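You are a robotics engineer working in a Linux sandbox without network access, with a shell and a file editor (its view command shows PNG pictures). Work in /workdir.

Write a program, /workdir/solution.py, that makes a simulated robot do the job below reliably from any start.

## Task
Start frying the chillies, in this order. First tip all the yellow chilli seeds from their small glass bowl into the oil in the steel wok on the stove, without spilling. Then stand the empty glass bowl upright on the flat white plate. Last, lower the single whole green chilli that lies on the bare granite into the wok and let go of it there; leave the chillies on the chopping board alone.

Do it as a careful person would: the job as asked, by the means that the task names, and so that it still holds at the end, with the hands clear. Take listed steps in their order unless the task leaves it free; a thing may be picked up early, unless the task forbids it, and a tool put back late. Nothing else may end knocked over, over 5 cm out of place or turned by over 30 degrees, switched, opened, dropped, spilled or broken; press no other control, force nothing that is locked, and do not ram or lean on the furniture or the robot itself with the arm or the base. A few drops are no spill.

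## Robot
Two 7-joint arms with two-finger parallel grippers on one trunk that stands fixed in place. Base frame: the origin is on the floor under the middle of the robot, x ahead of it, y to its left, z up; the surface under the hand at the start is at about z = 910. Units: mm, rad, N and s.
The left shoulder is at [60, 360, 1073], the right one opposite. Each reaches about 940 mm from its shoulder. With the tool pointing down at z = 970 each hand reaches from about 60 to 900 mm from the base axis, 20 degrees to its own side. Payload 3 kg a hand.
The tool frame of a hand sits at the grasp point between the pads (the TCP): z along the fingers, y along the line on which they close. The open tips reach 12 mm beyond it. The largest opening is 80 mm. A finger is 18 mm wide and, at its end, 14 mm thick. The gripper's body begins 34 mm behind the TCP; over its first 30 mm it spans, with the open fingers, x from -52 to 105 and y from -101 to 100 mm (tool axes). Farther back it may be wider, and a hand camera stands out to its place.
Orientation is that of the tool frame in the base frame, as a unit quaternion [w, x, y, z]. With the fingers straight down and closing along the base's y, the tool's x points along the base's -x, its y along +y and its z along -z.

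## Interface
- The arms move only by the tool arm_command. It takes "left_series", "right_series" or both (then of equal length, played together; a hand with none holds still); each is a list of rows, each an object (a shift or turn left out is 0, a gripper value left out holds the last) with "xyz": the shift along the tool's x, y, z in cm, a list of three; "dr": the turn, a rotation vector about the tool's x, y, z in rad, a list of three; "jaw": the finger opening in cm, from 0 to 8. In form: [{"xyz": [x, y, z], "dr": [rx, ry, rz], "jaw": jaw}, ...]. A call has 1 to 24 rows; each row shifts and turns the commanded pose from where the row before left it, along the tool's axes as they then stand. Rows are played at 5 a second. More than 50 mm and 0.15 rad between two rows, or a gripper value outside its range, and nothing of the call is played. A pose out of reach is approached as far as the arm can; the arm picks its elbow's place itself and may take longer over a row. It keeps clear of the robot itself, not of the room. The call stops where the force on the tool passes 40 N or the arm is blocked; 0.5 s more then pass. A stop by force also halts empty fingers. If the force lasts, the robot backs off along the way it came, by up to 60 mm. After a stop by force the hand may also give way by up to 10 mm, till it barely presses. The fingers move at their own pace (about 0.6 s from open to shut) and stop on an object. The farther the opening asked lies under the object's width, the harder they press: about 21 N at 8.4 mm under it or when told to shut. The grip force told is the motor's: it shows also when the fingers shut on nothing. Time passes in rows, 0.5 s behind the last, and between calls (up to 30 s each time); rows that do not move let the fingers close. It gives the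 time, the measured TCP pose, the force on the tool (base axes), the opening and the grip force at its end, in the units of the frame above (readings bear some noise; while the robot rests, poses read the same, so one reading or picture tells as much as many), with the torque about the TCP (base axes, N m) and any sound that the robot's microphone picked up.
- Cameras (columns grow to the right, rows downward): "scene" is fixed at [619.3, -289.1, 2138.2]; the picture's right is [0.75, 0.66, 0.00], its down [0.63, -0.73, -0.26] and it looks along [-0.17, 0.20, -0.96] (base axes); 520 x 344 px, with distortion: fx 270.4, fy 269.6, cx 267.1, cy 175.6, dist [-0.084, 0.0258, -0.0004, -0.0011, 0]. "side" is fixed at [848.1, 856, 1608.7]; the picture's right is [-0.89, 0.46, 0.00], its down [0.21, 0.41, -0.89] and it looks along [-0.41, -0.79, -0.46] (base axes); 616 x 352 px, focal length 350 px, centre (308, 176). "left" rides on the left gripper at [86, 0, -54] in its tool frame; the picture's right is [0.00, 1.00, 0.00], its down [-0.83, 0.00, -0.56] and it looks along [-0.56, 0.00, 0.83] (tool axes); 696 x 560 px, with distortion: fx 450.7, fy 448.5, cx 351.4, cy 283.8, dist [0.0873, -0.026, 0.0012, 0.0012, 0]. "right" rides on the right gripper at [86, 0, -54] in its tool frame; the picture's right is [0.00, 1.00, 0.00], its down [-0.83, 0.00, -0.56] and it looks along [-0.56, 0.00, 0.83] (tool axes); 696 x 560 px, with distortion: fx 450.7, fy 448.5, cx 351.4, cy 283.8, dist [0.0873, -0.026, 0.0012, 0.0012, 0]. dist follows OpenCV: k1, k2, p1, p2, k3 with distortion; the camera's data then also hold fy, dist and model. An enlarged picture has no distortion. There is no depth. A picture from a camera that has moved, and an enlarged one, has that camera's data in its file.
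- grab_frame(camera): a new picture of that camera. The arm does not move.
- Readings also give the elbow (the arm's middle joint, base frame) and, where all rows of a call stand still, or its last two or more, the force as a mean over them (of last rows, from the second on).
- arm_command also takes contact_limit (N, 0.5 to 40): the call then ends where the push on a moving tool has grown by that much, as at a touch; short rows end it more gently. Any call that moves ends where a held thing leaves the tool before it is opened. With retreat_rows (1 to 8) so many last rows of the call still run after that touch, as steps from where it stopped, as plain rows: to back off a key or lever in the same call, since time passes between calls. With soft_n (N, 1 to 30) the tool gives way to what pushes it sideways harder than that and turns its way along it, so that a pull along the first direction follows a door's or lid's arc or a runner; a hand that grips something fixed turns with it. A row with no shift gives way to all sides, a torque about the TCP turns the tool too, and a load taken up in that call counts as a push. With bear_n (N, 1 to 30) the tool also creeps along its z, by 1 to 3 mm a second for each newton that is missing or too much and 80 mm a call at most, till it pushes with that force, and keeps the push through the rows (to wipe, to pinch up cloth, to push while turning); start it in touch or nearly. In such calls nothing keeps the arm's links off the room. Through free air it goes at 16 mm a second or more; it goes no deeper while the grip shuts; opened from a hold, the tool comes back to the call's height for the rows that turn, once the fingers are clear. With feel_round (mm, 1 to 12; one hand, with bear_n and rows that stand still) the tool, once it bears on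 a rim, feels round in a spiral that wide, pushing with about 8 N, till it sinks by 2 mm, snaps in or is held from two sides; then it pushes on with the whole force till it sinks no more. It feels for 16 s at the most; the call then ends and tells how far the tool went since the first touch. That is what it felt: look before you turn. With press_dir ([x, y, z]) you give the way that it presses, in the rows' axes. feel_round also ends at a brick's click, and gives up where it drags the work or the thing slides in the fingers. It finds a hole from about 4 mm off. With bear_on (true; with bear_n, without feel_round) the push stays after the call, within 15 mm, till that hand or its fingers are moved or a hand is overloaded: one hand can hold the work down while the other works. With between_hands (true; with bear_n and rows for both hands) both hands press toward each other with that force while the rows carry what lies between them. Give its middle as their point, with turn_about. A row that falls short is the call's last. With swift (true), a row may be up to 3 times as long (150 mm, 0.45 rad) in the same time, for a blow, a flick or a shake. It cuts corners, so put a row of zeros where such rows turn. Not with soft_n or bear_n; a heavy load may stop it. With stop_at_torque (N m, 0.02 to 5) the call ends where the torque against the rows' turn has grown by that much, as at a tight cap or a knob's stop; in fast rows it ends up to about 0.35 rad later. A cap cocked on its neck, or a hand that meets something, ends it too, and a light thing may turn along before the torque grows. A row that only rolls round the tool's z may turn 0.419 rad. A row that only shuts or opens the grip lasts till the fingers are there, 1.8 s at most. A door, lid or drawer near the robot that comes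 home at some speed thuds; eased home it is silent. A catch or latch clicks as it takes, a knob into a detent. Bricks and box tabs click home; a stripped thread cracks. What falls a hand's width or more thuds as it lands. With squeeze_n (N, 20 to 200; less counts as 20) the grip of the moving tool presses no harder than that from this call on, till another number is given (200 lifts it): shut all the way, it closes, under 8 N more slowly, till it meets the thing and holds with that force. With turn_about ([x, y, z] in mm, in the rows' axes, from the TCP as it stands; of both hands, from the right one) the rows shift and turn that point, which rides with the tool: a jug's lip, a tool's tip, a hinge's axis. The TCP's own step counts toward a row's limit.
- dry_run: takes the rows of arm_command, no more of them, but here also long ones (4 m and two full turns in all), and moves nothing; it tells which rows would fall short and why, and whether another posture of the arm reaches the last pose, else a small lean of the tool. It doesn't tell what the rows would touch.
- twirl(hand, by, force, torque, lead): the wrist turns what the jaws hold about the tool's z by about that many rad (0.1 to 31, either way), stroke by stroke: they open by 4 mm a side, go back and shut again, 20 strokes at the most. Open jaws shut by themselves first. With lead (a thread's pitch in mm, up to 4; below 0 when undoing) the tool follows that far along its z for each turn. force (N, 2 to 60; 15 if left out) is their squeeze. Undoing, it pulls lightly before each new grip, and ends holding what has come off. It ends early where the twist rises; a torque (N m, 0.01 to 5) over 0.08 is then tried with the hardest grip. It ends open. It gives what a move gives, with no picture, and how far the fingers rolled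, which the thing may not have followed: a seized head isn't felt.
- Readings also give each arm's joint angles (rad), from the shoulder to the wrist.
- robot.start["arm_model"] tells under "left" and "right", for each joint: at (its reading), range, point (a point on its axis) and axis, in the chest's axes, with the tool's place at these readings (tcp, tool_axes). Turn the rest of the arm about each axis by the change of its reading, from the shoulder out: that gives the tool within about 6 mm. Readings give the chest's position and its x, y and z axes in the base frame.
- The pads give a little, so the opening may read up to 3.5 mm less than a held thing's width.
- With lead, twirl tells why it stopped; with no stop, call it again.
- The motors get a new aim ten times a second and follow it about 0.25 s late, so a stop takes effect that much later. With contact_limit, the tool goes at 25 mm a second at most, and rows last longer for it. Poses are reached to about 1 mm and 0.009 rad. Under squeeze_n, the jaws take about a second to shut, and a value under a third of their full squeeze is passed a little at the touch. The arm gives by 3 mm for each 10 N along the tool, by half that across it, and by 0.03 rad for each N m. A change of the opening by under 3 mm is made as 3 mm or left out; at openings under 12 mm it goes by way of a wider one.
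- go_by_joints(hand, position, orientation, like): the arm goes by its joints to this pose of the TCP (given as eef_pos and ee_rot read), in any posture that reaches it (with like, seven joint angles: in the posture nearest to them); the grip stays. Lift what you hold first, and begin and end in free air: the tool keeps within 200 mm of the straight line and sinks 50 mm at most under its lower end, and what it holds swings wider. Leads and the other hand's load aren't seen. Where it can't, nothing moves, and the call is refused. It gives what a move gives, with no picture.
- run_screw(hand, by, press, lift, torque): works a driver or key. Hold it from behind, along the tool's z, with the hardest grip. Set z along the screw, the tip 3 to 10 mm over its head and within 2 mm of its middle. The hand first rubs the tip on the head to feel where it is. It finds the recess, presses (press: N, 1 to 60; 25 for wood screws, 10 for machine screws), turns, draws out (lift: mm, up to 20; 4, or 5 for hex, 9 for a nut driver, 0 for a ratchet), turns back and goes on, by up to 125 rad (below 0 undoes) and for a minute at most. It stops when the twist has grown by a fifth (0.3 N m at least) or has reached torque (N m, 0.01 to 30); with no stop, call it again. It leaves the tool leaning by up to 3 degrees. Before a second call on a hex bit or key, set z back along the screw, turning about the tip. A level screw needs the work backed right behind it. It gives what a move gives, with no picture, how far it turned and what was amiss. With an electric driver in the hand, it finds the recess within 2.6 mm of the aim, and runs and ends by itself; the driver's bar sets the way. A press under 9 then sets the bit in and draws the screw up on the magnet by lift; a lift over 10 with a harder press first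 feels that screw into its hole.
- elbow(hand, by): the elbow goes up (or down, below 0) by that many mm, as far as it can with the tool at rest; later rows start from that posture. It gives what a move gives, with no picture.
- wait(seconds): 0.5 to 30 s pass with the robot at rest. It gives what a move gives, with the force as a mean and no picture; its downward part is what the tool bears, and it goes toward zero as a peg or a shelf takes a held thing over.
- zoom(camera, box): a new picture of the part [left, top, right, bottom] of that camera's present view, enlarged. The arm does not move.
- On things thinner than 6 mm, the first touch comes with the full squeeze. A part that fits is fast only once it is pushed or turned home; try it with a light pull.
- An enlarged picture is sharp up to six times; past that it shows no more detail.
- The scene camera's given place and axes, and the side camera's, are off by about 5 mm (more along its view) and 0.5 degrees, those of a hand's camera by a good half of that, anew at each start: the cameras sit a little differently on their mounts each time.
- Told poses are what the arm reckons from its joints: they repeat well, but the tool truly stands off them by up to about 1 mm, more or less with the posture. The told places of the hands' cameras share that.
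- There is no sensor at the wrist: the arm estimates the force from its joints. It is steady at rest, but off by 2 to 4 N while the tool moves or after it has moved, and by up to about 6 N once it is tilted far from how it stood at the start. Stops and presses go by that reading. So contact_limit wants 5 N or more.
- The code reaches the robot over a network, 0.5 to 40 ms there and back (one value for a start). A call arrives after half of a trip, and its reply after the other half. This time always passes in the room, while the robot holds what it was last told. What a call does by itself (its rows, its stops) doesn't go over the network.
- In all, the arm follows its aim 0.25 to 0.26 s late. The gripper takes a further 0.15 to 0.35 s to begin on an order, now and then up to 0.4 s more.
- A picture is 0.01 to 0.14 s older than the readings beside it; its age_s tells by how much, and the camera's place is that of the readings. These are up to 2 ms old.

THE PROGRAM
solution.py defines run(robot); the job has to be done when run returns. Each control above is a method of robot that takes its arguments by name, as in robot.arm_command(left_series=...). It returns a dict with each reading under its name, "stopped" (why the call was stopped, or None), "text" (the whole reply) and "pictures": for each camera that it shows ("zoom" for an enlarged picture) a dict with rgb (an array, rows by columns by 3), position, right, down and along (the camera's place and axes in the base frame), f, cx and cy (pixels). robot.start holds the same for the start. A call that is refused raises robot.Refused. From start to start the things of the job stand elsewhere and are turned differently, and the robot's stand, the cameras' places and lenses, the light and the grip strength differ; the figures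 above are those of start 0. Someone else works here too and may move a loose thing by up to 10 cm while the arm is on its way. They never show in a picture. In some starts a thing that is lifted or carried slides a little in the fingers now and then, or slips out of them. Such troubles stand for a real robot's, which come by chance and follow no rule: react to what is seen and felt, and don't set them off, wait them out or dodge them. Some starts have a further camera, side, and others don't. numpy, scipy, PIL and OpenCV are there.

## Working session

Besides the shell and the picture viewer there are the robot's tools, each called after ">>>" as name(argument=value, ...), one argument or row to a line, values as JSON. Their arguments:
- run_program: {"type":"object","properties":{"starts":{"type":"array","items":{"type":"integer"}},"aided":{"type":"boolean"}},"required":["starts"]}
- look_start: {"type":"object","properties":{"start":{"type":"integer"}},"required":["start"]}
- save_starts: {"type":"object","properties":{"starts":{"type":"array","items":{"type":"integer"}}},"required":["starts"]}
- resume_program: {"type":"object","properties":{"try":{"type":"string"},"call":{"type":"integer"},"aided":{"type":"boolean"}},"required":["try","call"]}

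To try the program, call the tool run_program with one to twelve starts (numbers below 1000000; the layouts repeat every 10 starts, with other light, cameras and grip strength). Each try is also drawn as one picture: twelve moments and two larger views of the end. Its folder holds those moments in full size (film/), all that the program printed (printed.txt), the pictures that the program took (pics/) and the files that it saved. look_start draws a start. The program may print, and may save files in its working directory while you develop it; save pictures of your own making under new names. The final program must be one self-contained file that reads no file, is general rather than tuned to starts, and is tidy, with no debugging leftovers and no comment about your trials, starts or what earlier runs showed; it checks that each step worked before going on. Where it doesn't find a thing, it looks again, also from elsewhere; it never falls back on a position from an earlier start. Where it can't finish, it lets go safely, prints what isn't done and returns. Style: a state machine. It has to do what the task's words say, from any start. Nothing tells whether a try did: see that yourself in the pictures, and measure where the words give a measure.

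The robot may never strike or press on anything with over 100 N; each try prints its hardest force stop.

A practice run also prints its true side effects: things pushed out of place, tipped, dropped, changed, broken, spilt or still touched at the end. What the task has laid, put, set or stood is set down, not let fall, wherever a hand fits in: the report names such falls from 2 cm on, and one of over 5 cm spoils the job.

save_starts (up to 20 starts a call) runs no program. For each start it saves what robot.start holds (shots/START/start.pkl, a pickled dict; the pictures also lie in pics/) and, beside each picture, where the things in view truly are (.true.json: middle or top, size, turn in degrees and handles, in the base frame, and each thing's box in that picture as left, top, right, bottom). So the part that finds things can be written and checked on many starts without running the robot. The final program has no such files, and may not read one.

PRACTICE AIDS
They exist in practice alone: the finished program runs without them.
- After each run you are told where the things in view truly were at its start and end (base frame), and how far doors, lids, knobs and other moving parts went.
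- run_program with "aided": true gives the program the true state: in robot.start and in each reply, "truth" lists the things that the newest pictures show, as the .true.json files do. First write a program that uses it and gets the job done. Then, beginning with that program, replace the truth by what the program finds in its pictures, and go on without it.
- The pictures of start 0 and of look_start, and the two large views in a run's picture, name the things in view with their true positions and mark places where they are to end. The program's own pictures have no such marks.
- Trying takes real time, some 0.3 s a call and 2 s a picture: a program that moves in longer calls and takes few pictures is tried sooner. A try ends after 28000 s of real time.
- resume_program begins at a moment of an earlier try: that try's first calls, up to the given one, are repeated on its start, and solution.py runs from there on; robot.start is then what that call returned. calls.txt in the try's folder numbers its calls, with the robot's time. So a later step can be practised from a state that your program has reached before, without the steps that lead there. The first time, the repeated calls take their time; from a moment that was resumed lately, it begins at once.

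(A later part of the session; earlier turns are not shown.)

```bash
cd /workdir; cat > tab.py <<'E'
import pickle,json,glob,sys
for i in range(20):
    s=pickle.load(open(f'shots/{i}/start.pkl','rb'))
    T={}
    for f in glob.glob(f'shots/{i}/pics/*.true.json'):
        j=json.load(open(f))
        for t in (j if isinstance(j,list) else j.get('things',j)):
            T[t['name']]=t
    print(i,list(s['pictures']),s['left_eef_pos'],s['right_eef_pos'],s['chest position'], s['pictures']['scene']['position'])
    for n,t in T.items():
        print('    ',{k:v for k,v in t.items() if k!='box'})
E
python3 tab.py | head -150
```

```text
0 ['scene', 'right', 'left', 'side'] [295.9, 159.0, 1466.6] [435.3, -214.4, 1393.2] [-0.0, -0.2, 1073.0] [ 619.3 -289.1 2138.2]
     {'name': 'chilli seed bowl', 'centre': [531.0, 147.0, 929.0], 'size': [73.0, 71.0, 39.0], 'yaw': -128.0, 'tilt': 0, 'foot_top_z': [910.0, 949.0]}
     {'name': 'steel kadai', 'centre': [622.0, -210.0, 1076.0], 'size': [385.0, 298.0, 110.0], 'yaw': -89.0, 'tilt': 0, 'foot_top_z': [1021.0, 1131.0], 'handles': [[626.0, -392.0, 1124.0], [618.0, -29.0, 1124.0]]}
     {'name': 'serving plate', 'centre': [427.0, 370.0, 920.0], 'size': [200.0, 197.0, 20.0], 'yaw': 91.0, 'tilt': 0, 'foot_top_z': [910.0, 930.0]}
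     {'name': 'chilli', 'centre': [391.0, 106.0, 920.0], 'size': [123.0, 18.0, 20.0], 'yaw': -5.0, 'tilt': 0, 'foot_top_z': [910.0, 930.0]}
     {'name': 'steel skimmer', 'centre': [558.0, -265.0, 1103.0], 'size': [341.0, 97.0, 105.0], 'yaw': -142.0, 'tilt': 10, 'foot_top_z': [1022.0, 1185.0], 'handles': [[482.0, -324.0, 1146.0]]}
     {'name': 'pan support', 'centre': [622.0, -210.0, 1012.0], 'size': [226.0, 226.0, 39.0], 'yaw': -43.0, 'tilt': 0, 'foot_top_z': [993.0, 1032.0]}
     {'name': 'front left burner knob', 'centre': [472.0, -222.0, 954.0], 'handles': [[453.0, -222.0, 954.0]], 'moves': 'turns', 'axis': [-1.0, 0.0, 0.0], 'pivot': [475.0, -222.0, 954.0], 'now': 0.0, 'shut_open': [0.0, 170.0]}
1 ['scene', 'right', 'left', 'side'] [380.9, 152.8, 1422.8] [457.1, -162.9, 1366.1] [0.0, 0.1, 1072.9] [ 644.5 -161.3 2172.5]
     {'name': 'chilli seed bowl', 'centre': [742.0, 58.0, 929.0], 'size': [73.0, 71.0, 39.0], 'yaw': 90.0, 'tilt': 0, 'foot_top_z': [910.0, 949.0]}
     {'name': 'steel kadai', 'centre': [622.0, -210.0, 1076.0], 'size': [385.0, 298.0, 110.0], 'yaw': -89.0, 'tilt': 0, 'foot_top_z': [1021.0, 1131.0], 'handles': [[626.0, -392.0, 1124.0], [618.0, -29.0, 1124.0]]}
     {'name': 'serving plate', 'centre': [475.0, 362.0, 920.0], 'size': [200.0, 197.0, 20.0], 'yaw': -158.0, 'tilt': 0, 'foot_top_z': [910.0, 930.0]}
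     {'name': 'chilli', 'centre': [409.0, 152.0, 920.0], 'size': [123.0, 18.0, 20.0], 'yaw': 103.0, 'tilt': 0, 'foot_top_z': [910.0, 930.0]}
     {'name': 'steel skimmer', 'centre': [558.0, -265.0, 1103.0], 'size': [341.0, 97.0, 105.0], 'yaw': -142.0, 'tilt': 10, 'foot_top_z': [1022.0, 1185.0], 'handles': [[482.0, -324.0, 1146.0]]}
     {'name': 'pan support', 'centre': [622.0, -210.0, 1012.0], 'size': [226.0, 226.0, 39.0], 'yaw': -43.0, 'tilt': 0, 'foot_top_z': [993.0, 1032.0]}
     {'name': 'igniter button', 'centre': [490.0, -157.0, 951.0], 'handles': [[485.0, -157.0, 951.0]], 'moves': 'slides', 'axis': [1.0, 0.0, 0.0], 'now': -0.0, 'shut_open': [0.0, 6.0]}
     {'name': 'front left burner knob', 'centre': [472.0, -222.0, 954.0], 'handles': [[453.0, -222.0, 954.0]], 'moves': 'turns', 'axis': [-1.0, 0.0, 0.0], 'pivot': [475.0, -222.0, 954.0], 'now': 0.0, 'shut_open': [0.0, 170.0]}
2 ['scene', 'right', 'left', 'side'] [440.8, 202.3, 1399.9] [392.9, -118.2, 1404.1] [-0.0, -0.1, 1072.9] [ 782.1    7.  2234.7]
     {'name': 'chilli seed bowl', 'centre': [678.0, 162.0, 929.0], 'size': [73.0, 71.0, 39.0], 'yaw': 43.0, 'tilt': 0, 'foot_top_z': [910.0, 949.0]}
     {'name': 'steel kadai', 'centre': [672.0, -210.0, 1076.0], 'size': [385.0, 298.0, 110.0], 'yaw': -89.0, 'tilt': 0, 'foot_top_z': [1021.0, 1131.0], 'handles': [[676.0, -391.0, 1124.0], [668.0, -29.0, 1124.0]]}
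     {'name': 'serving plate', 'centre': [449.0, 485.0, 920.0], 'size': [200.0, 197.0, 20.0], 'yaw': -22.0, 'tilt': 0, 'foot_top_z': [910.0, 930.0]}
     {'name': 'chilli', 'centre': [365.0, 266.0, 920.0], 'size': [123.0, 18.0, 20.0], 'yaw': -72.0, 'tilt': 0, 'foot_top_z': [910.0, 930.0]}
     {'name': 'steel skimmer', 'centre': [608.0, -265.0, 1103.0], 'size': [341.0, 97.0, 105.0], 'yaw': -142.0, 'tilt': 10, 'foot_top_z': [1022.0, 1185.0], 'handles': [[532.0, -324.0, 1146.0]]}
3 ['scene', 'right', 'left', 'side'] [364.6, 188.6, 1458.2] [318.8, -106.7, 1439.8] [-0.0, -0.1, 1072.9] [ 774.6 -155.7 2168.8]
     {'name': 'chilli seed bowl', 'centre': [801.0, 54.0, 929.0], 'size': [73.0, 71.0, 39.0], 'yaw': -63.0, 'tilt': 0, 'foot_top_z': [910.0, 949.0]}
     {'name': 'steel kadai', 'centre': [622.0, -210.0, 1076.0], 'size': [385.0, 298.0, 110.0], 'yaw': -89.0, 'tilt': 0, 'foot_top_z': [1021.0, 1131.0], 'handles': [[626.0, -391.0, 1124.0], [618.0, -29.0, 1124.0]]}
     {'name': 'serving plate', 'centre': [366.0, 382.0, 920.0], 'size': [200.0, 197.0, 20.0], 'yaw': -2.0, 'tilt': 0, 'foot_top_z': [910.0, 930.0]}
     {'name': 'chilli', 'centre': [402.0, 198.0, 920.0], 'size': [123.0, 18.0, 20.0], 'yaw': 63.0, 'tilt': 0, 'foot_top_z': [910.0, 930.0]}
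4 ['scene', 'right', 'left', 'side'] [367.5, 182.3, 1444.6] [381.3, -154.0, 1439.4] [0.1, -0.1, 1073.1] [ 763.3  155.7 2188.4]
     {'name': 'chilli seed bowl', 'centre': [518.0, 190.0, 929.0], 'size': [73.0, 71.0, 39.0], 'yaw': 104.0, 'tilt': 0, 'foot_top_z': [910.0, 949.0]}
     {'name': 'steel kadai', 'centre': [622.0, -210.0, 1076.0], 'size': [385.0, 298.0, 110.0], 'yaw': -89.0, 'tilt': 0, 'foot_top_z': [1021.0, 1131.0], 'handles': [[626.0, -392.0, 1124.0], [618.0, -29.0, 1124.0]]}
     {'name': 'serving plate', 'centre': [349.0, 431.0, 920.0], 'size': [200.0, 197.0, 20.0], 'yaw': 93.0, 'tilt': 0, 'foot_top_z': [910.0, 930.0]}
     {'name': 'chilli', 'centre': [345.0, 62.0, 920.0], 'size': [123.0, 18.0, 20.0], 'yaw': -7.0, 'tilt': 0, 'foot_top_z': [910.0, 930.0]}
     {'name': 'steel skimmer', 'centre': [558.0, -265.0, 1103.0], 'size': [341.0, 97.0, 105.0], 'yaw': -142.0, 'tilt': 10, 'foot_top_z': [1022.0, 1185.0], 'handles': [[482.0, -324.0, 1146.0]]}
5 ['scene', 'right', 'left', 'side'] [381.0, 153.0, 1432.8] [515.0, -217.2, 1366.3] [0.1, 0.0, 1072.8] [ 733.   217.5 2168.2]
     {'name': 'chilli seed bowl', 'centre': [529.0, 128.0, 929.0], 'size': [73.0, 71.0, 39.0], 'yaw': -65.0, 'tilt': 0, 'foot_top_z': [910.0, 949.0]}
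     {'name': 'steel kadai', 'centre': [622.0, -160.0, 1076.0], 'size': [385.0, 298.0, 110.0], 'yaw': -89.0, 'tilt': 0, 'foot_top_z': [1021.0, 1131.0], 'handles': [[626.0, -342.0, 1124.0], [618.0, 21.0, 1124.0]]}
     {'name': 'serving plate', 'centre': [372.0, 390.0, 920.0], 'size': [200.0, 197.0, 20.0], 'yaw': 76.0, 'tilt': 0, 'foot_top_z': [910.0, 930.0]}
     {'name': 'chilli', 'centre': [303.0, 148.0, 920.0], 'size': [123.0, 18.0, 20.0], 'yaw': 112.0, 'tilt': 0, 'foot_top_z': [910.0, 930.0]}
     {'name': 'steel skimmer', 'centre': [558.0, -215.0, 1103.0], 'size': [341.0, 97.0, 105.0], 'yaw': -142.0, 'tilt': 10, 'foot_top_z': [1022.0, 1185.0], 'handles': [[482.0, -274.0, 1146.0]]}
     {'name': 'large burner head', 'centre': [622.0, -160.0, 1008.0], 'size': [78.0, 78.0, 17.0], 'yaw': -15.0, 'tilt': 0, 'foot_top_z': [1000.0, 1017.0]}
     {'name': 'pan support', 'centre': [622.0, -160.0, 1012.0], 'size': [226.0, 226.0, 39.0], 'yaw': -43.0, 'tilt': 0, 'foot_top_z': [993.0, 1032.0]}
     {'name': 'front left burner knob', 'centre': [472.0, -172.0, 954.0], 'handles': [[453.0, -172.0, 954.0]], 'moves': 'turns', 'axis': [-1.0, 0.0, 0.0], 'pivot': [475.0, -172.0, 954.0], 'now': 0.0, 'shut_open': [0.0, 170.0]}
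     {'name': 'back left burner knob', 'centre': [472.0, -305.0, 954.0], 'handles': [[453.0, -305.0, 954.0]], 'moves': 'turns', 'axis': [-1.0, 0.0, 0.0], 'pivot': [475.0, -305.0, 954.0], 'now': 0.0, 'shut_open': [0.0, 170.0]}
     {'name': 'igniter button', 'centre': [490.0, -107.0, 951.0], 'handles': [[485.0, -107.0, 951.0]], 'moves': 'slides', 'axis': [1.0, 0.0, 0.0], 'now': -0.0, 'shut_open': [0.0, 6.0]}
6 ['scene', 'right', 'left', 'side'] [301.6, 146.9, 1466.2] [315.9, -113.7, 1455.3] [-0.1, 0.0, 1073.0] [ 374.6   31.5 2201.3]
     {'name': 'chilli seed bowl', 'centre': [678.0, 77.0, 929.0], 'size': [73.0, 71.0, 39.0], 'yaw': 14.0, 'tilt': 0, 'foot_top_z': [910.0, 949.0]}
     {'name': 'steel kadai', 'centre': [622.0, -160.0, 1076.0], 'size': [385.0, 298.0, 110.0], 'yaw': -89.0, 'tilt': 0, 'foot_top_z': [1021.0, 1131.0], 'handles': [[626.0, -342.0, 1124.0], [618.0, 21.0, 1124.0]]}
     {'name': 'serving plate', 'centre': [472.0, 420.0, 920.0], 'size': [200.0, 197.0, 20.0], 'yaw': -180.0, 'tilt': 0, 'foot_top_z': [910.0, 930.0]}
     {'name': 'chilli', 'centre': [396.0, 164.0, 920.0], 'size': [123.0, 18.0, 20.0], 'yaw': 172.0, 'tilt': 0, 'foot_top_z': [910.0, 930.0]}
7 ['scene', 'right', 'left', 'side'] [375.2, 166.5, 1441.7] [461.0, -151.4, 1366.6] [0.0, -0.0, 1073.0] [ 688.    59.2 2236. ]
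     {'name': 'chilli seed bowl', 'centre': [629.0, 88.0, 929.0], 'size': [73.0, 71.0, 39.0], 'yaw': -49.0, 'tilt': 0, 'foot_top_z': [910.0, 949.0]}
     {'name': 'steel kadai', 'centre': [622.0, -210.0, 1076.0], 'size': [385.0, 298.0, 110.0], 'yaw': -89.0, 'tilt': 0, 'foot_top_z': [1021.0, 1131.0], 'handles': [[626.0, -391.0, 1124.0], [618.0, -29.0, 1124.0]]}
     {'name': 'serving plate', 'centre': [378.0, 446.0, 920.0], 'size': [200.0, 197.0, 20.0], 'yaw': 103.0, 'tilt': 0, 'foot_top_z': [910.0, 930.0]}
     {'name': 'chilli', 'centre': [290.0, 158.0, 920.0], 'size': [123.0, 18.0, 20.0], 'yaw': 75.0, 'tilt': 0, 'foot_top_z': [910.0, 930.0]}
     {'name': 'steel skimmer', 'centre': [558.0, -265.0, 1103.0], 'size': [341.0, 97.0, 105.0], 'yaw': -142.0, 'tilt': 10, 'foot_top_z': [1022.0, 1185.0], 'handles': [[482.0, -324.0, 1146.0]]}
     {'name': 'pan support', 'centre': [622.0, -210.0, 1012.0], 'size': [226.0, 226.0, 39.0], 'yaw': -43.0, 'tilt': 0, 'foot_top_z': [993.0, 1032.0]}
     {'name': 'igniter button', 'centre': [490.0, -157.0, 951.0], 'handles': [[485.0, -157.0, 951.0]], 'moves': 'slides', 'axis': [1.0, 0.0, 0.0], 'now': -0.0, 'shut_open': [0.0, 6.0]}
     {'name': 'front left burner knob', 'centre': [472.0, -222.0, 954.0], 'handles': [[453.0, -222.0, 954.0]], 'moves': 'turns', 'axis': [-1.0, 0.0, 0.0], 'pivot': [475.0, -222.0, 954.0], 'now': 0.0, 'shut_open': [0.0, 170.0]}
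8 ['scene', 'right', 'left', 'side'] [433.0, 218.3, 1391.5] [437.1, -210.4, 1402.9] [-0.0, -0.0, 1073.1] [ 655.6  215.8 2200. ]
     {'name': 'chilli seed bowl', 'centre': [626.0, 64.0, 929.0], 'size': [73.0, 71.0, 39.0], 'yaw': -139.0, 'tilt': 0, 'foot_top_z': [910.0, 949.0]}
     {'name': 'steel kadai', 'centre': [672.0, -160.0, 1076.0], 'size': [385.0, 298.0, 110.0], 'yaw': -89.0, 'tilt': 0, 'foot_top_z': [1021.0, 1131.0], 'handles': [[676.0, -342.0, 1124.0], [668.0, 21.0, 1124.0]]}
     {'name': 'serving plate', 'centre': [494.0, 396.0, 920.0], 'size': [200.0, 197.0, 20.0], 'yaw': -139.0, 'tilt': 0, 'foot_top_z': [910.0, 930.0]}
     {'name': 'chilli', 'centre': [486.0, 137.0, 920.0], 'size': [123.0, 18.0, 20.0], 'yaw': 139.0, 'tilt': 0, 'foot_top_z': [910.0, 930.0]}
     {'name': 'steel skimmer', 'centre': [608.0, -215.0, 1103.0], 'size': [341.0, 97.0, 105.0], 'yaw': -142.0, 'tilt': 10, 'foot_top_z': [1022.0, 1185.0], 'handles': [[532.0, -274.0, 1146.0]]}
9 ['scene', 'right', 'left', 'side'] [309.4, 130.8, 1480.2] [452.7, -174.6, 1398.2] [0.3, 0.0, 1073.0] [ 568.3  -18.7 2201.3]
     {'name': 'chilli seed bowl', 'centre': [693.0, 56.0, 929.0], 'size': [73.0, 71.0, 39.0], 'yaw': 167.0, 'tilt': 0, 'foot_top_z': [910.0, 949.0]}
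     {'name': 'steel kadai', 'centre': [622.0, -160.0, 1076.0], 'size': [385.0, 298.0, 110.0], 'yaw': -89.0, 'tilt': 0, 'foot_top_z': [1021.0, 1131.0], 'handles': [[626.0, -342.0, 1124.0], [618.0, 21.0, 1124.0]]}
     {'name': 'serving plate', 'centre': [428.0, 372.0, 920.0], 'size': [200.0, 197.0, 20.0], 'yaw': 125.0, 'tilt': 0, 'foot_top_z': [910.0, 930.0]}
     {'name': 'chilli', 'centre': [492.0, 136.0, 920.0], 'size': [123.0, 18.0, 20.0], 'yaw': -88.0, 'tilt': 0, 'foot_top_z': [910.0, 930.0]}
     {'name': 'steel skimmer', 'centre': [558.0, -215.0, 1103.0], 'size': [341.0, 97.0, 105.0], 'yaw': -142.0, 'tilt': 10, 'foot_top_z': [1022.0, 1185.0], 'handles': [[482.0, -274.0, 1146.0]]}
     {'name': 'large burner head', 'centre': [622.0, -160.0, 1008.0], 'size': [78.0, 78.0, 17.0], 'yaw': -15.0, 'tilt': 0, 'foot_top_z': [1000.0, 1017.0]}
     {'name': 'pan support', 'centre': [622.0, -160.0, 1012.0], 'size': [226.0, 226.0, 39.0], 'yaw': -43.0, 'tilt': 0, 'foot_top_z': [993.0, 1032.0]}
     {'name': 'front left burner knob', 'centre': [472.0, -172.0, 954.0], 'handles': [[453.0, -172.0, 954.0]], 'moves': 'turns', 'axis': [-1.0, 0.0, 0.0], 'pivot': [475.0, -172.0, 954.0], 'now': 0.0, 'shut_open': [0.0, 170.0]}
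10 ['scene', 'right', 'left', 'side'] [319.0, 103.7, 1449.3] [313.6, -119.8, 1481.2] [-0.0, 0.0, 1073.0] [ 518.   -20.1 2202.1]
     {'name': 'chilli seed bowl', 'centre': [531.0, 147.0, 929.0], 'size': [73.0, 71.0, 39.0], 'yaw': -128.0, 'tilt': 0, 'foot_top_z': [910.0, 949.0]}
     {'name': 'steel kadai', 'centre': [622.0, -210.0, 1076.0], 'size': [385.0, 298.0, 110.0], 'yaw': -89.0, 'tilt': 0, 'foot_top_z': [1021.0, 1131.0], 'handles': [[626.0, -392.0, 1124.0], [618.0, -29.0, 1124.0]]}
     {'name': 'serving plate', 'centre': [427.0, 370.0, 920.0], 'size': [200.0, 197.0, 20.0], 'yaw': 91.0, 'tilt': 0, 'foot_top_z': [910.0, 930.0]}
     {'name': 'chilli', 'centre': [391.0, 106.0, 920.0], 'size': [123.0, 18.0, 20.0], 'yaw': -5.0, 'tilt': 0, 'foot_top_z': [910.0, 930.0]}
11 ['scene', 'right', 'left', 'side'] [382.3, 149.9, 1437.3] [301.3, -147.8, 1468.9] [-0.2, 0.0, 1073.1] [ 541.3   13.9 2206.5]
     {'name': 'chilli seed bowl', 'centre': [742.0, 58.0, 929.0], 'size': [73.0, 71.0, 39.0], 'yaw': 90.0, 'tilt': 0, 'foot_top_z': [910.0, 949.0]}
     {'name': 'steel kadai', 'centre': [622.0, -210.0, 1076.0], 'size': [385.0, 298.0, 110.0], 'yaw': -89.0, 'tilt': 0, 'foot_top_z': [1021.0, 1131.0], 'handles': [[626.0, -391.0, 1124.0], [618.0, -29.0, 1124.0]]}
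     {'name': 'serving plate', 'centre': [475.0, 362.0, 920.0], 'size': [200.0, 197.0, 20.0], 'yaw': -158.0, 'tilt': 0, 'foot_top_z': [910.0, 930.0]}
     {'name': 'chilli', 'centre': [409.0, 152.0, 920.0], 'size': [123.0, 18.0, 20.0], 'yaw': 103.0, 'tilt': 0, 'foot_top_z': [910.0, 930.0]}
12 ['scene', 'right', 'left', 'side'] [309.3, 129.8, 1478.0] [462.9, -143.4, 1365.9] [0.1, 0.1, 1072.9] [ 636.3 -281.9 2199.6]
     {'name': 'chilli seed bowl', 'centre': [678.0, 162.0, 929.0], 'size': [73.0, 71.0, 39.0], 'yaw': 43.0, 'tilt': 0, 'foot_top_z': [910.0, 949.0]}
     {'name': 'steel kadai', 'centre': [672.0, -210.0, 1076.0], 'size': [385.0, 298.0, 110.0], 'yaw': -89.0, 'tilt': 0, 'foot_top_z': [1021.0, 1131.0], 'handles': [[676.0, -392.0, 1124.0], [668.0, -29.0, 1124.0]]}
     {'name': 'serving plate', 'centre': [449.0, 485.0, 920.0], 'size': [200.0, 197.0, 20.0], 'yaw': -22.0, 'tilt': 0, 'foot_top_z': [910.0, 930.0]}
     {'name': 'chilli', 'centre': [365.0, 266.0, 920.0], 'size': [123.0, 18.0, 20.0], 'yaw': -72.0, 'tilt': 0, 'foot_top_z': [910.0, 930.0]}
     {'name': 'steel skimmer', 'centre': [608.0, -265.0, 1103.0], 'size': [341.0, 97.0, 105.0], 'yaw': -142.0, 'tilt': 10, 'foot_top_z': [1022.0, 1185.0], 'handles': [[532.0, -324.0, 1146.0]]}
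     {'name': 'igniter button', 'centre': [540.0, -157.0, 951.0], 'handles': [[535.0, -157.0, 951.0]], 'moves': 'slides', 'axis': [1.0, 0.0, 0.0], 'now': -0.0, 'shut_open': [0.0, 6.0]}
     {'name': 'pan support', 'centre': [672.0, -210.0, 1012.0], 'size': [226.0, 226.0, 39.0], 'yaw': -43.0, 'tilt': 0, 'foot_top_z': [993.0, 1032.0]}
     {'name': 'front left burner knob', 'centre': [522.0, -222.0, 954.0], 'handles': [[503.0, -222.0, 954.0]], 'moves': 'turns', 'axis': [-1.0, 0.0, 0.0], 'pivot': [525.0, -222.0, 954.0], 'now': 0.0, 'shut_open': [0.0, 170.0]}
13 ['scene', 'right', 'left', 'side'] [384.1, 144.9, 1422.6] [320.5, -98.3, 1458.7] [0.0, -0.2, 1073.0] [ 827.6 -140.4 2154.1]
     {'name': 'chilli seed bowl', 'centre': [801.0, 54.0, 929.0], 'size': [73.0, 71.0, 39.0], 'yaw': -63.0, 'tilt': 0, 'foot_top_z': [910.0, 949.0]}
     {'name': 'steel kadai', 'centre': [622.0, -210.0, 1076.0], 'size': [385.0, 298.0, 110.0], 'yaw': -89.0, 'tilt': 0, 'foot_top_z': [1021.0, 1131.0], 'handles': [[626.0, -392.0, 1124.0], [618.0, -29.0, 1124.0]]}
     {'name': 'serving plate', 'centre': [366.0, 382.0, 920.0], 'size': [200.0, 197.0, 20.0], 'yaw': -2.0, 'tilt': 0, 'foot_top_z': [910.0, 930.0]}
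     {'name': 'chilli', 'centre': [402.0, 198.0, 920.0], 'size': [123.0, 18.0, 20.0], 'yaw': 63.0, 'tilt': 0, 'foot_top_z': [910.0, 930.0]}
14 ['scene', 'right', 'left', 'side'] [368.2, 182.1, 1435.2] [308.8, -132.9, 1451.8] [0.1, -0.0, 1073.1] [ 680.6   80.5 2216.2]
     {'name': 'chilli seed bowl', 'centre': [518.0, 190.0, 929.0], 'size': [73.0, 71.0, 39.0], 'yaw': 104.0, 'tilt': 0, 'foot_top_z': [910.0, 949.0]}
     {'name': 'steel kadai', 'centre': [622.0, -210.0, 1076.0], 'size': [385.0, 298.0, 110.0], 'yaw': -89.0, 'tilt': 0, 'foot_top_z': [1021.0, 1131.0], 'handles': [[626.0, -391.0, 1124.0], [618.0, -29.0, 1124.0]]}
     {'name': 'serving plate', 'centre': [349.0, 431.0, 920.0], 'size': [200.0, 197.0, 20.0], 'yaw': 94.0, 'tilt': 0, 'foot_top_z': [910.0, 930.0]}
     {'name': 'chilli', 'centre': [345.0, 62.0, 920.0], 'size': [123.0, 18.0, 20.0], 'yaw': -7.0, 'tilt': 0, 'foot_top_z': [910.0, 930.0]}
15 ['scene', 'right', 'left', 'side'] [447.2, 255.8, 1386.9] [526.8, -244.7, 1366.5] [0.0, 0.0, 1072.9] [ 449.8  -25.6 2223.9]
     {'name': 'chilli seed bowl', 'centre': [529.0, 128.0, 929.0], 'size': [73.0, 71.0, 39.0], 'yaw': -65.0, 'tilt': 0, 'foot_top_z': [910.0, 949.0]}
     {'name': 'steel kadai', 'centre': [622.0, -160.0, 1076.0], 'size': [385.0, 298.0, 110.0], 'yaw': -89.0, 'tilt': 0, 'foot_top_z': [1021.0, 1131.0], 'handles': [[626.0, -342.0, 1124.0], [618.0, 21.0, 1124.0]]}
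     {'name': 'serving plate', 'centre': [372.0, 390.0, 920.0], 'size': [200.0, 197.0, 20.0], 'yaw': 76.0, 'tilt': 0, 'foot_top_z': [910.0, 930.0]}
     {'name': 'chilli', 'centre': [303.0, 148.0, 920.0], 'size': [123.0, 18.0, 20.0], 'yaw': 112.0, 'tilt': 0, 'foot_top_z': [910.0, 930.0]}
     {'name': 'steel skimmer', 'centre': [558.0, -215.0, 1103.0], 'size': [341.0, 97.0, 105.0], 'yaw': -142.0, 'tilt': 10, 'foot_top_z': [1022.0, 1185.0], 'handles': [[482.0, -274.0, 1146.0]]}
     {'name': 'large burner head', 'centre': [622.0, -160.0, 1008.0], 'size': [78.0, 78.0, 17.0], 'yaw': -15.0, 'tilt': 0, 'foot_top_z': [1000.0, 1017.0]}
     {'name': 'pan support', 'centre': [617.0, -475.0, 1012.0], 'size': [226.0, 226.0, 39.0], 'yaw': -41.0, 'tilt': 0, 'foot_top_z': [993.0, 1032.0]}
     {'name': 'back left burner knob', 'centre': [472.0, -305.0, 954.0], 'handles': [[453.0, -305.0, 954.0]], 'moves': 'turns', 'axis': [-1.0, 0.0, 0.0], 'pivot': [475.0, -305.0, 954.0], 'now': 0.0, 'shut_open': [0.0, 170.0]}
     {'name': 'front left burner knob', 'centre': [472.0, -172.0, 954.0], 'handles': [[453.0, -172.0, 954.0]], 'moves': 'turns', 'axis': [-1.0, 0.0, 0.0], 'pivot': [475.0, -172.0, 954.0], 'now': 0.0, 'shut_open': [0.0, 170.0]}
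     {'name': 'small burner head', 'centre': [617.0, -475.0, 1008.0], 'size': [68.0, 68.0, 17.0], 'yaw': -40.0, 'tilt': 0, 'foot_top_z': [1000.0, 1017.0]}
     {'name': 'igniter button', 'centre': [490.0, -107.0, 951.0], 'handles': [[485.0, -107.0, 951.0]], 'moves': 'slides', 'axis': [1.0, 0.0, 0.0], 'now': -0.0, 'shut_open': [0.0, 6.0]}
16 ['scene', 'right', 'left', 'side'] [485.1, 221.0, 1395.5] [446.4, -190.1, 1401.3] [0.1, 0.1, 1072.9] [ 783.5  177.3 2146.5]
     {'name': 'chilli seed bowl', 'centre': [678.0, 77.0, 929.0], 'size': [73.0, 71.0, 39.0], 'yaw': 14.0, 'tilt': 0, 'foot_top_z': [910.0, 949.0]}
     {'name': 'steel kadai', 'centre': [622.0, -160.0, 1076.0], 'size': [385.0, 298.0, 110.0], 'yaw': -89.0, 'tilt': 0, 'foot_top_z': [1021.0, 1131.0], 'handles': [[626.0, -341.0, 1124.0], [618.0, 21.0, 1124.0]]}
     {'name': 'serving plate', 'centre': [472.0, 420.0, 920.0], 'size': [200.0, 197.0, 20.0], 'yaw': -180.0, 'tilt': 0, 'foot_top_z': [910.0, 930.0]}
     {'name': 'chilli', 'centre': [396.0, 164.0, 920.0], 'size': [123.0, 18.0, 20.0], 'yaw': 172.0, 'tilt': 0, 'foot_top_z': [910.0, 930.0]}
     {'name': 'steel skimmer', 'centre': [558.0, -215.0, 1103.0], 'size': [341.0, 97.0, 105.0], 'yaw': -142.0, 'tilt': 10, 'foot_top_z': [1022.0, 1185.0], 'handles': [[482.0, -274.0, 1146.0]]}
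     {'name': 'pan support', 'centre': [622.0, -160.0, 1012.0], 'size': [226.0, 226.0, 39.0], 'yaw': -43.0, 'tilt': 0, 'foot_top_z': [993.0, 1032.0]}
     {'name': 'front left burner knob', 'centre': [472.0, -172.0, 954.0], 'handles': [[453.0, -172.0, 954.0]], 'moves': 'turns', 'axis': [-1.0, 0.0, 0.0], 'pivot': [475.0, -172.0, 954.0], 'now': 0.0, 'shut_open': [0.0, 170.0]}
17 ['scene', 'right', 'left', 'side'] [313.5, 121.5, 1472.9] [443.5, -196.0, 1405.7] [-0.0, 0.2, 1073.0] [ 552.3  298.6 2240.8]
     {'name': 'chilli seed bowl', 'centre': [629.0, 88.0, 929.0], 'size': [73.0, 71.0, 39.0], 'yaw': -49.0, 'tilt': 0, 'foot_top_z': [910.0, 949.0]}
     {'name': 'steel kadai', 'centre': [622.0, -210.0, 1076.0], 'size': [385.0, 298.0, 110.0], 'yaw': -89.0, 'tilt': 0, 'foot_top_z': [1021.0, 1131.0], 'handles': [[626.0, -392.0, 1124.0], [618.0, -29.0, 1124.0]]}
     {'name': 'serving plate', 'centre': [378.0, 446.0, 920.0], 'size': [200.0, 197.0, 20.0], 'yaw': 103.0, 'tilt': 0, 'foot_top_z': [910.0, 930.0]}
     {'name': 'chilli', 'centre': [290.0, 158.0, 920.0], 'size': [123.0, 18.0, 20.0], 'yaw': 75.0, 'tilt': 0, 'foot_top_z': [910.0, 930.0]}
     {'name': 'steel skimmer', 'centre': [558.0, -265.0, 1103.0], 'size': [341.0, 97.0, 105.0], 'yaw': -142.0, 'tilt': 10, 'foot_top_z': [1022.0, 1185.0], 'handles': [[482.0, -324.0, 1146.0]]}
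     {'name': 'pan support', 'centre': [622.0, -210.0, 1012.0], 'size': [226.0, 226.0, 39.0], 'yaw': -43.0, 'tilt': 0, 'foot_top_z': [993.0, 1032.0]}
18 ['scene', 'right', 'left', 'side'] [356.9, 203.1, 1447.3] [302.2, -147.3, 1463.3] [-0.1, 0.1, 1072.9] [ 828.1   22.6 2168.1]
     {'name': 'chilli seed bowl', 'centre': [626.0, 64.0, 929.0], 'size': [73.0, 71.0, 39.0], 'yaw': -139.0, 'tilt': 0, 'foot_top_z': [910.0, 949.0]}
     {'name': 'steel kadai', 'centre': [672.0, -160.0, 1076.0], 'size': [385.0, 298.0, 110.0], 'yaw': -89.0, 'tilt': 0, 'foot_top_z': [1021.0, 1131.0], 'handles': [[676.0, -342.0, 1124.0], [668.0, 21.0, 1124.0]]}
     {'name': 'serving plate', 'centre': [494.0, 396.0, 920.0], 'size': [200.0, 197.0, 20.0], 'yaw': -139.0, 'tilt': 0, 'foot_top_z': [910.0, 930.0]}
     {'name': 'chilli', 'centre': [486.0, 137.0, 920.0], 'size': [123.0, 18.0, 20.0], 'yaw': 139.0, 'tilt': 0, 'foot_top_z': [910.0, 930.0]}
19 ['scene', 'right', 'left', 'side'] [426.7, 231.3, 1423.3] [437.2, -209.8, 1366.1] [0.1, 0.1, 1072.9] [ 748.2   89.2 2172.4]
     {'name': 'chilli seed bowl', 'centre': [693.0, 56.0, 929.0], 'size': [73.0, 71.0, 39.0], 'yaw': 167.0, 'tilt': 0, 'foot_top_z': [910.0, 949.0]}
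     {'name': 'steel kadai', 'centre': [622.0, -160.0, 1076.0], 'size': [385.0, 298.0, 110.0], 'yaw': -89.0, 'tilt': 0, 'foot_top_z': [1021.0, 1131.0], 'handles': [[626.0, -342.0, 1124.0], [618.0, 21.0, 1124.0]]}
     {'name': 'serving plate', 'centre': [428.0, 372.0, 920.0], 'size': [200.0, 197.0, 20.0], 'yaw': 125.0, 'tilt': 0, 'foot_top_z': [910.0, 930.0]}
     {'name': 'chilli', 'centre': [492.0, 136.0, 920.0], 'size': [123.0, 18.0, 20.0], 'yaw': -88.0, 'tilt': 0, 'foot_top_z': [910.0, 930.0]}
     {'name': 'steel skimmer', 'centre': [558.0, -215.0, 1103.0], 'size': [341.0, 97.0, 105.0], 'yaw': -142.0, 'tilt': 10, 'foot_top_z': [1022.0, 1185.0], 'handles': [[482.0, -274.0, 1146.0]]}
     {'name': 'pan support', 'centre': [622.0, -160.0, 1012.0], 'size': [226.0, 226.0, 39.0], 'yaw': -43.0, 'tilt': 0, 'foot_top_z': [993.0, 1032.0]}
     {'name': 'front left burner knob', 'centre': [472.0, -172.0, 954.0], 'handles': [[453.0, -172.0, 954.0]], 'moves': 'turns', 'axis': [-1.0, 0.0, 0.0], 'pivot': [475.0, -172.0, 954.0], 'now': 0.0, 'shut_open': [0.0, 170.0]}
     {'name': 'back left burner knob', 'centre': [472.0, -305.0, 954.0], 'handles': [[453.0, -305.0, 954.0]], 'moves': 'turns', 'axis': [-1.0, 0.0, 0.0], 'pivot': [475.0, -305.0, 954.0], 'now': 0.0, 'shut_open': [0.0, 170.0]}
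     {'name': 'igniter button', 'centre': [490.0, -107.0, 951.0], 'handles': [[485.0, -107.0, 951.0]], 'moves': 'slides', 'axis': [1.0, 0.0, 0.0], 'now': -0.0, 'shut_open': [0.0, 6.0]}
```

```bash
cd /workdir; mkdir -p v; cat > mont.py <<'E'
import sys,cv2,numpy as np
def mont(files,out,cols,scale=1.0):
    ims=[cv2.imread(f) if isinstance(f,str) else f for f in files]
    ims=[cv2.resize(i,None,fx=scale,fy=scale,interpolation=cv2.INTER_AREA if scale<1 else cv2.INTER_CUBIC) for i in ims]
    h=max(i.shape[0] for i in ims);w=max(i.shape[1] for i in ims)
    rows=(len(ims)+cols-1)//cols
    M=np.zeros((rows*h,cols*w,3),np.uint8)
    for k,i in enumerate(ims):
        M[k//cols*h:k//cols*h+i.shape[0],k%cols*w:k%cols*w+i.shape[1]]=i
    cv2.imwrite(out,M)
if __name__=='__main__':
    mont(sys.argv[4:],sys.argv[1],int(sys.argv[2]),float(sys.argv[3]))
E
python3 mont.py v/left.png 3 0.8 shots/{1,2,3,4,5,6,7,8,9}/pics/000_left.png; python3 mont.py v/scene.png 3 1 shots/{1,2,3,4,5,6,7,8,9}/pics/000_scene.png;  python3 mont.py v/side.png 3 1 shots/{1,2,3,4,5,6,7,8,9}/pics/000_side.png; python3 mont.py v/right.png 3 0.8 shots/{1,2,3,4,5,6,7,8,9}/pics/000_right.png
```

```text
(no output)
```

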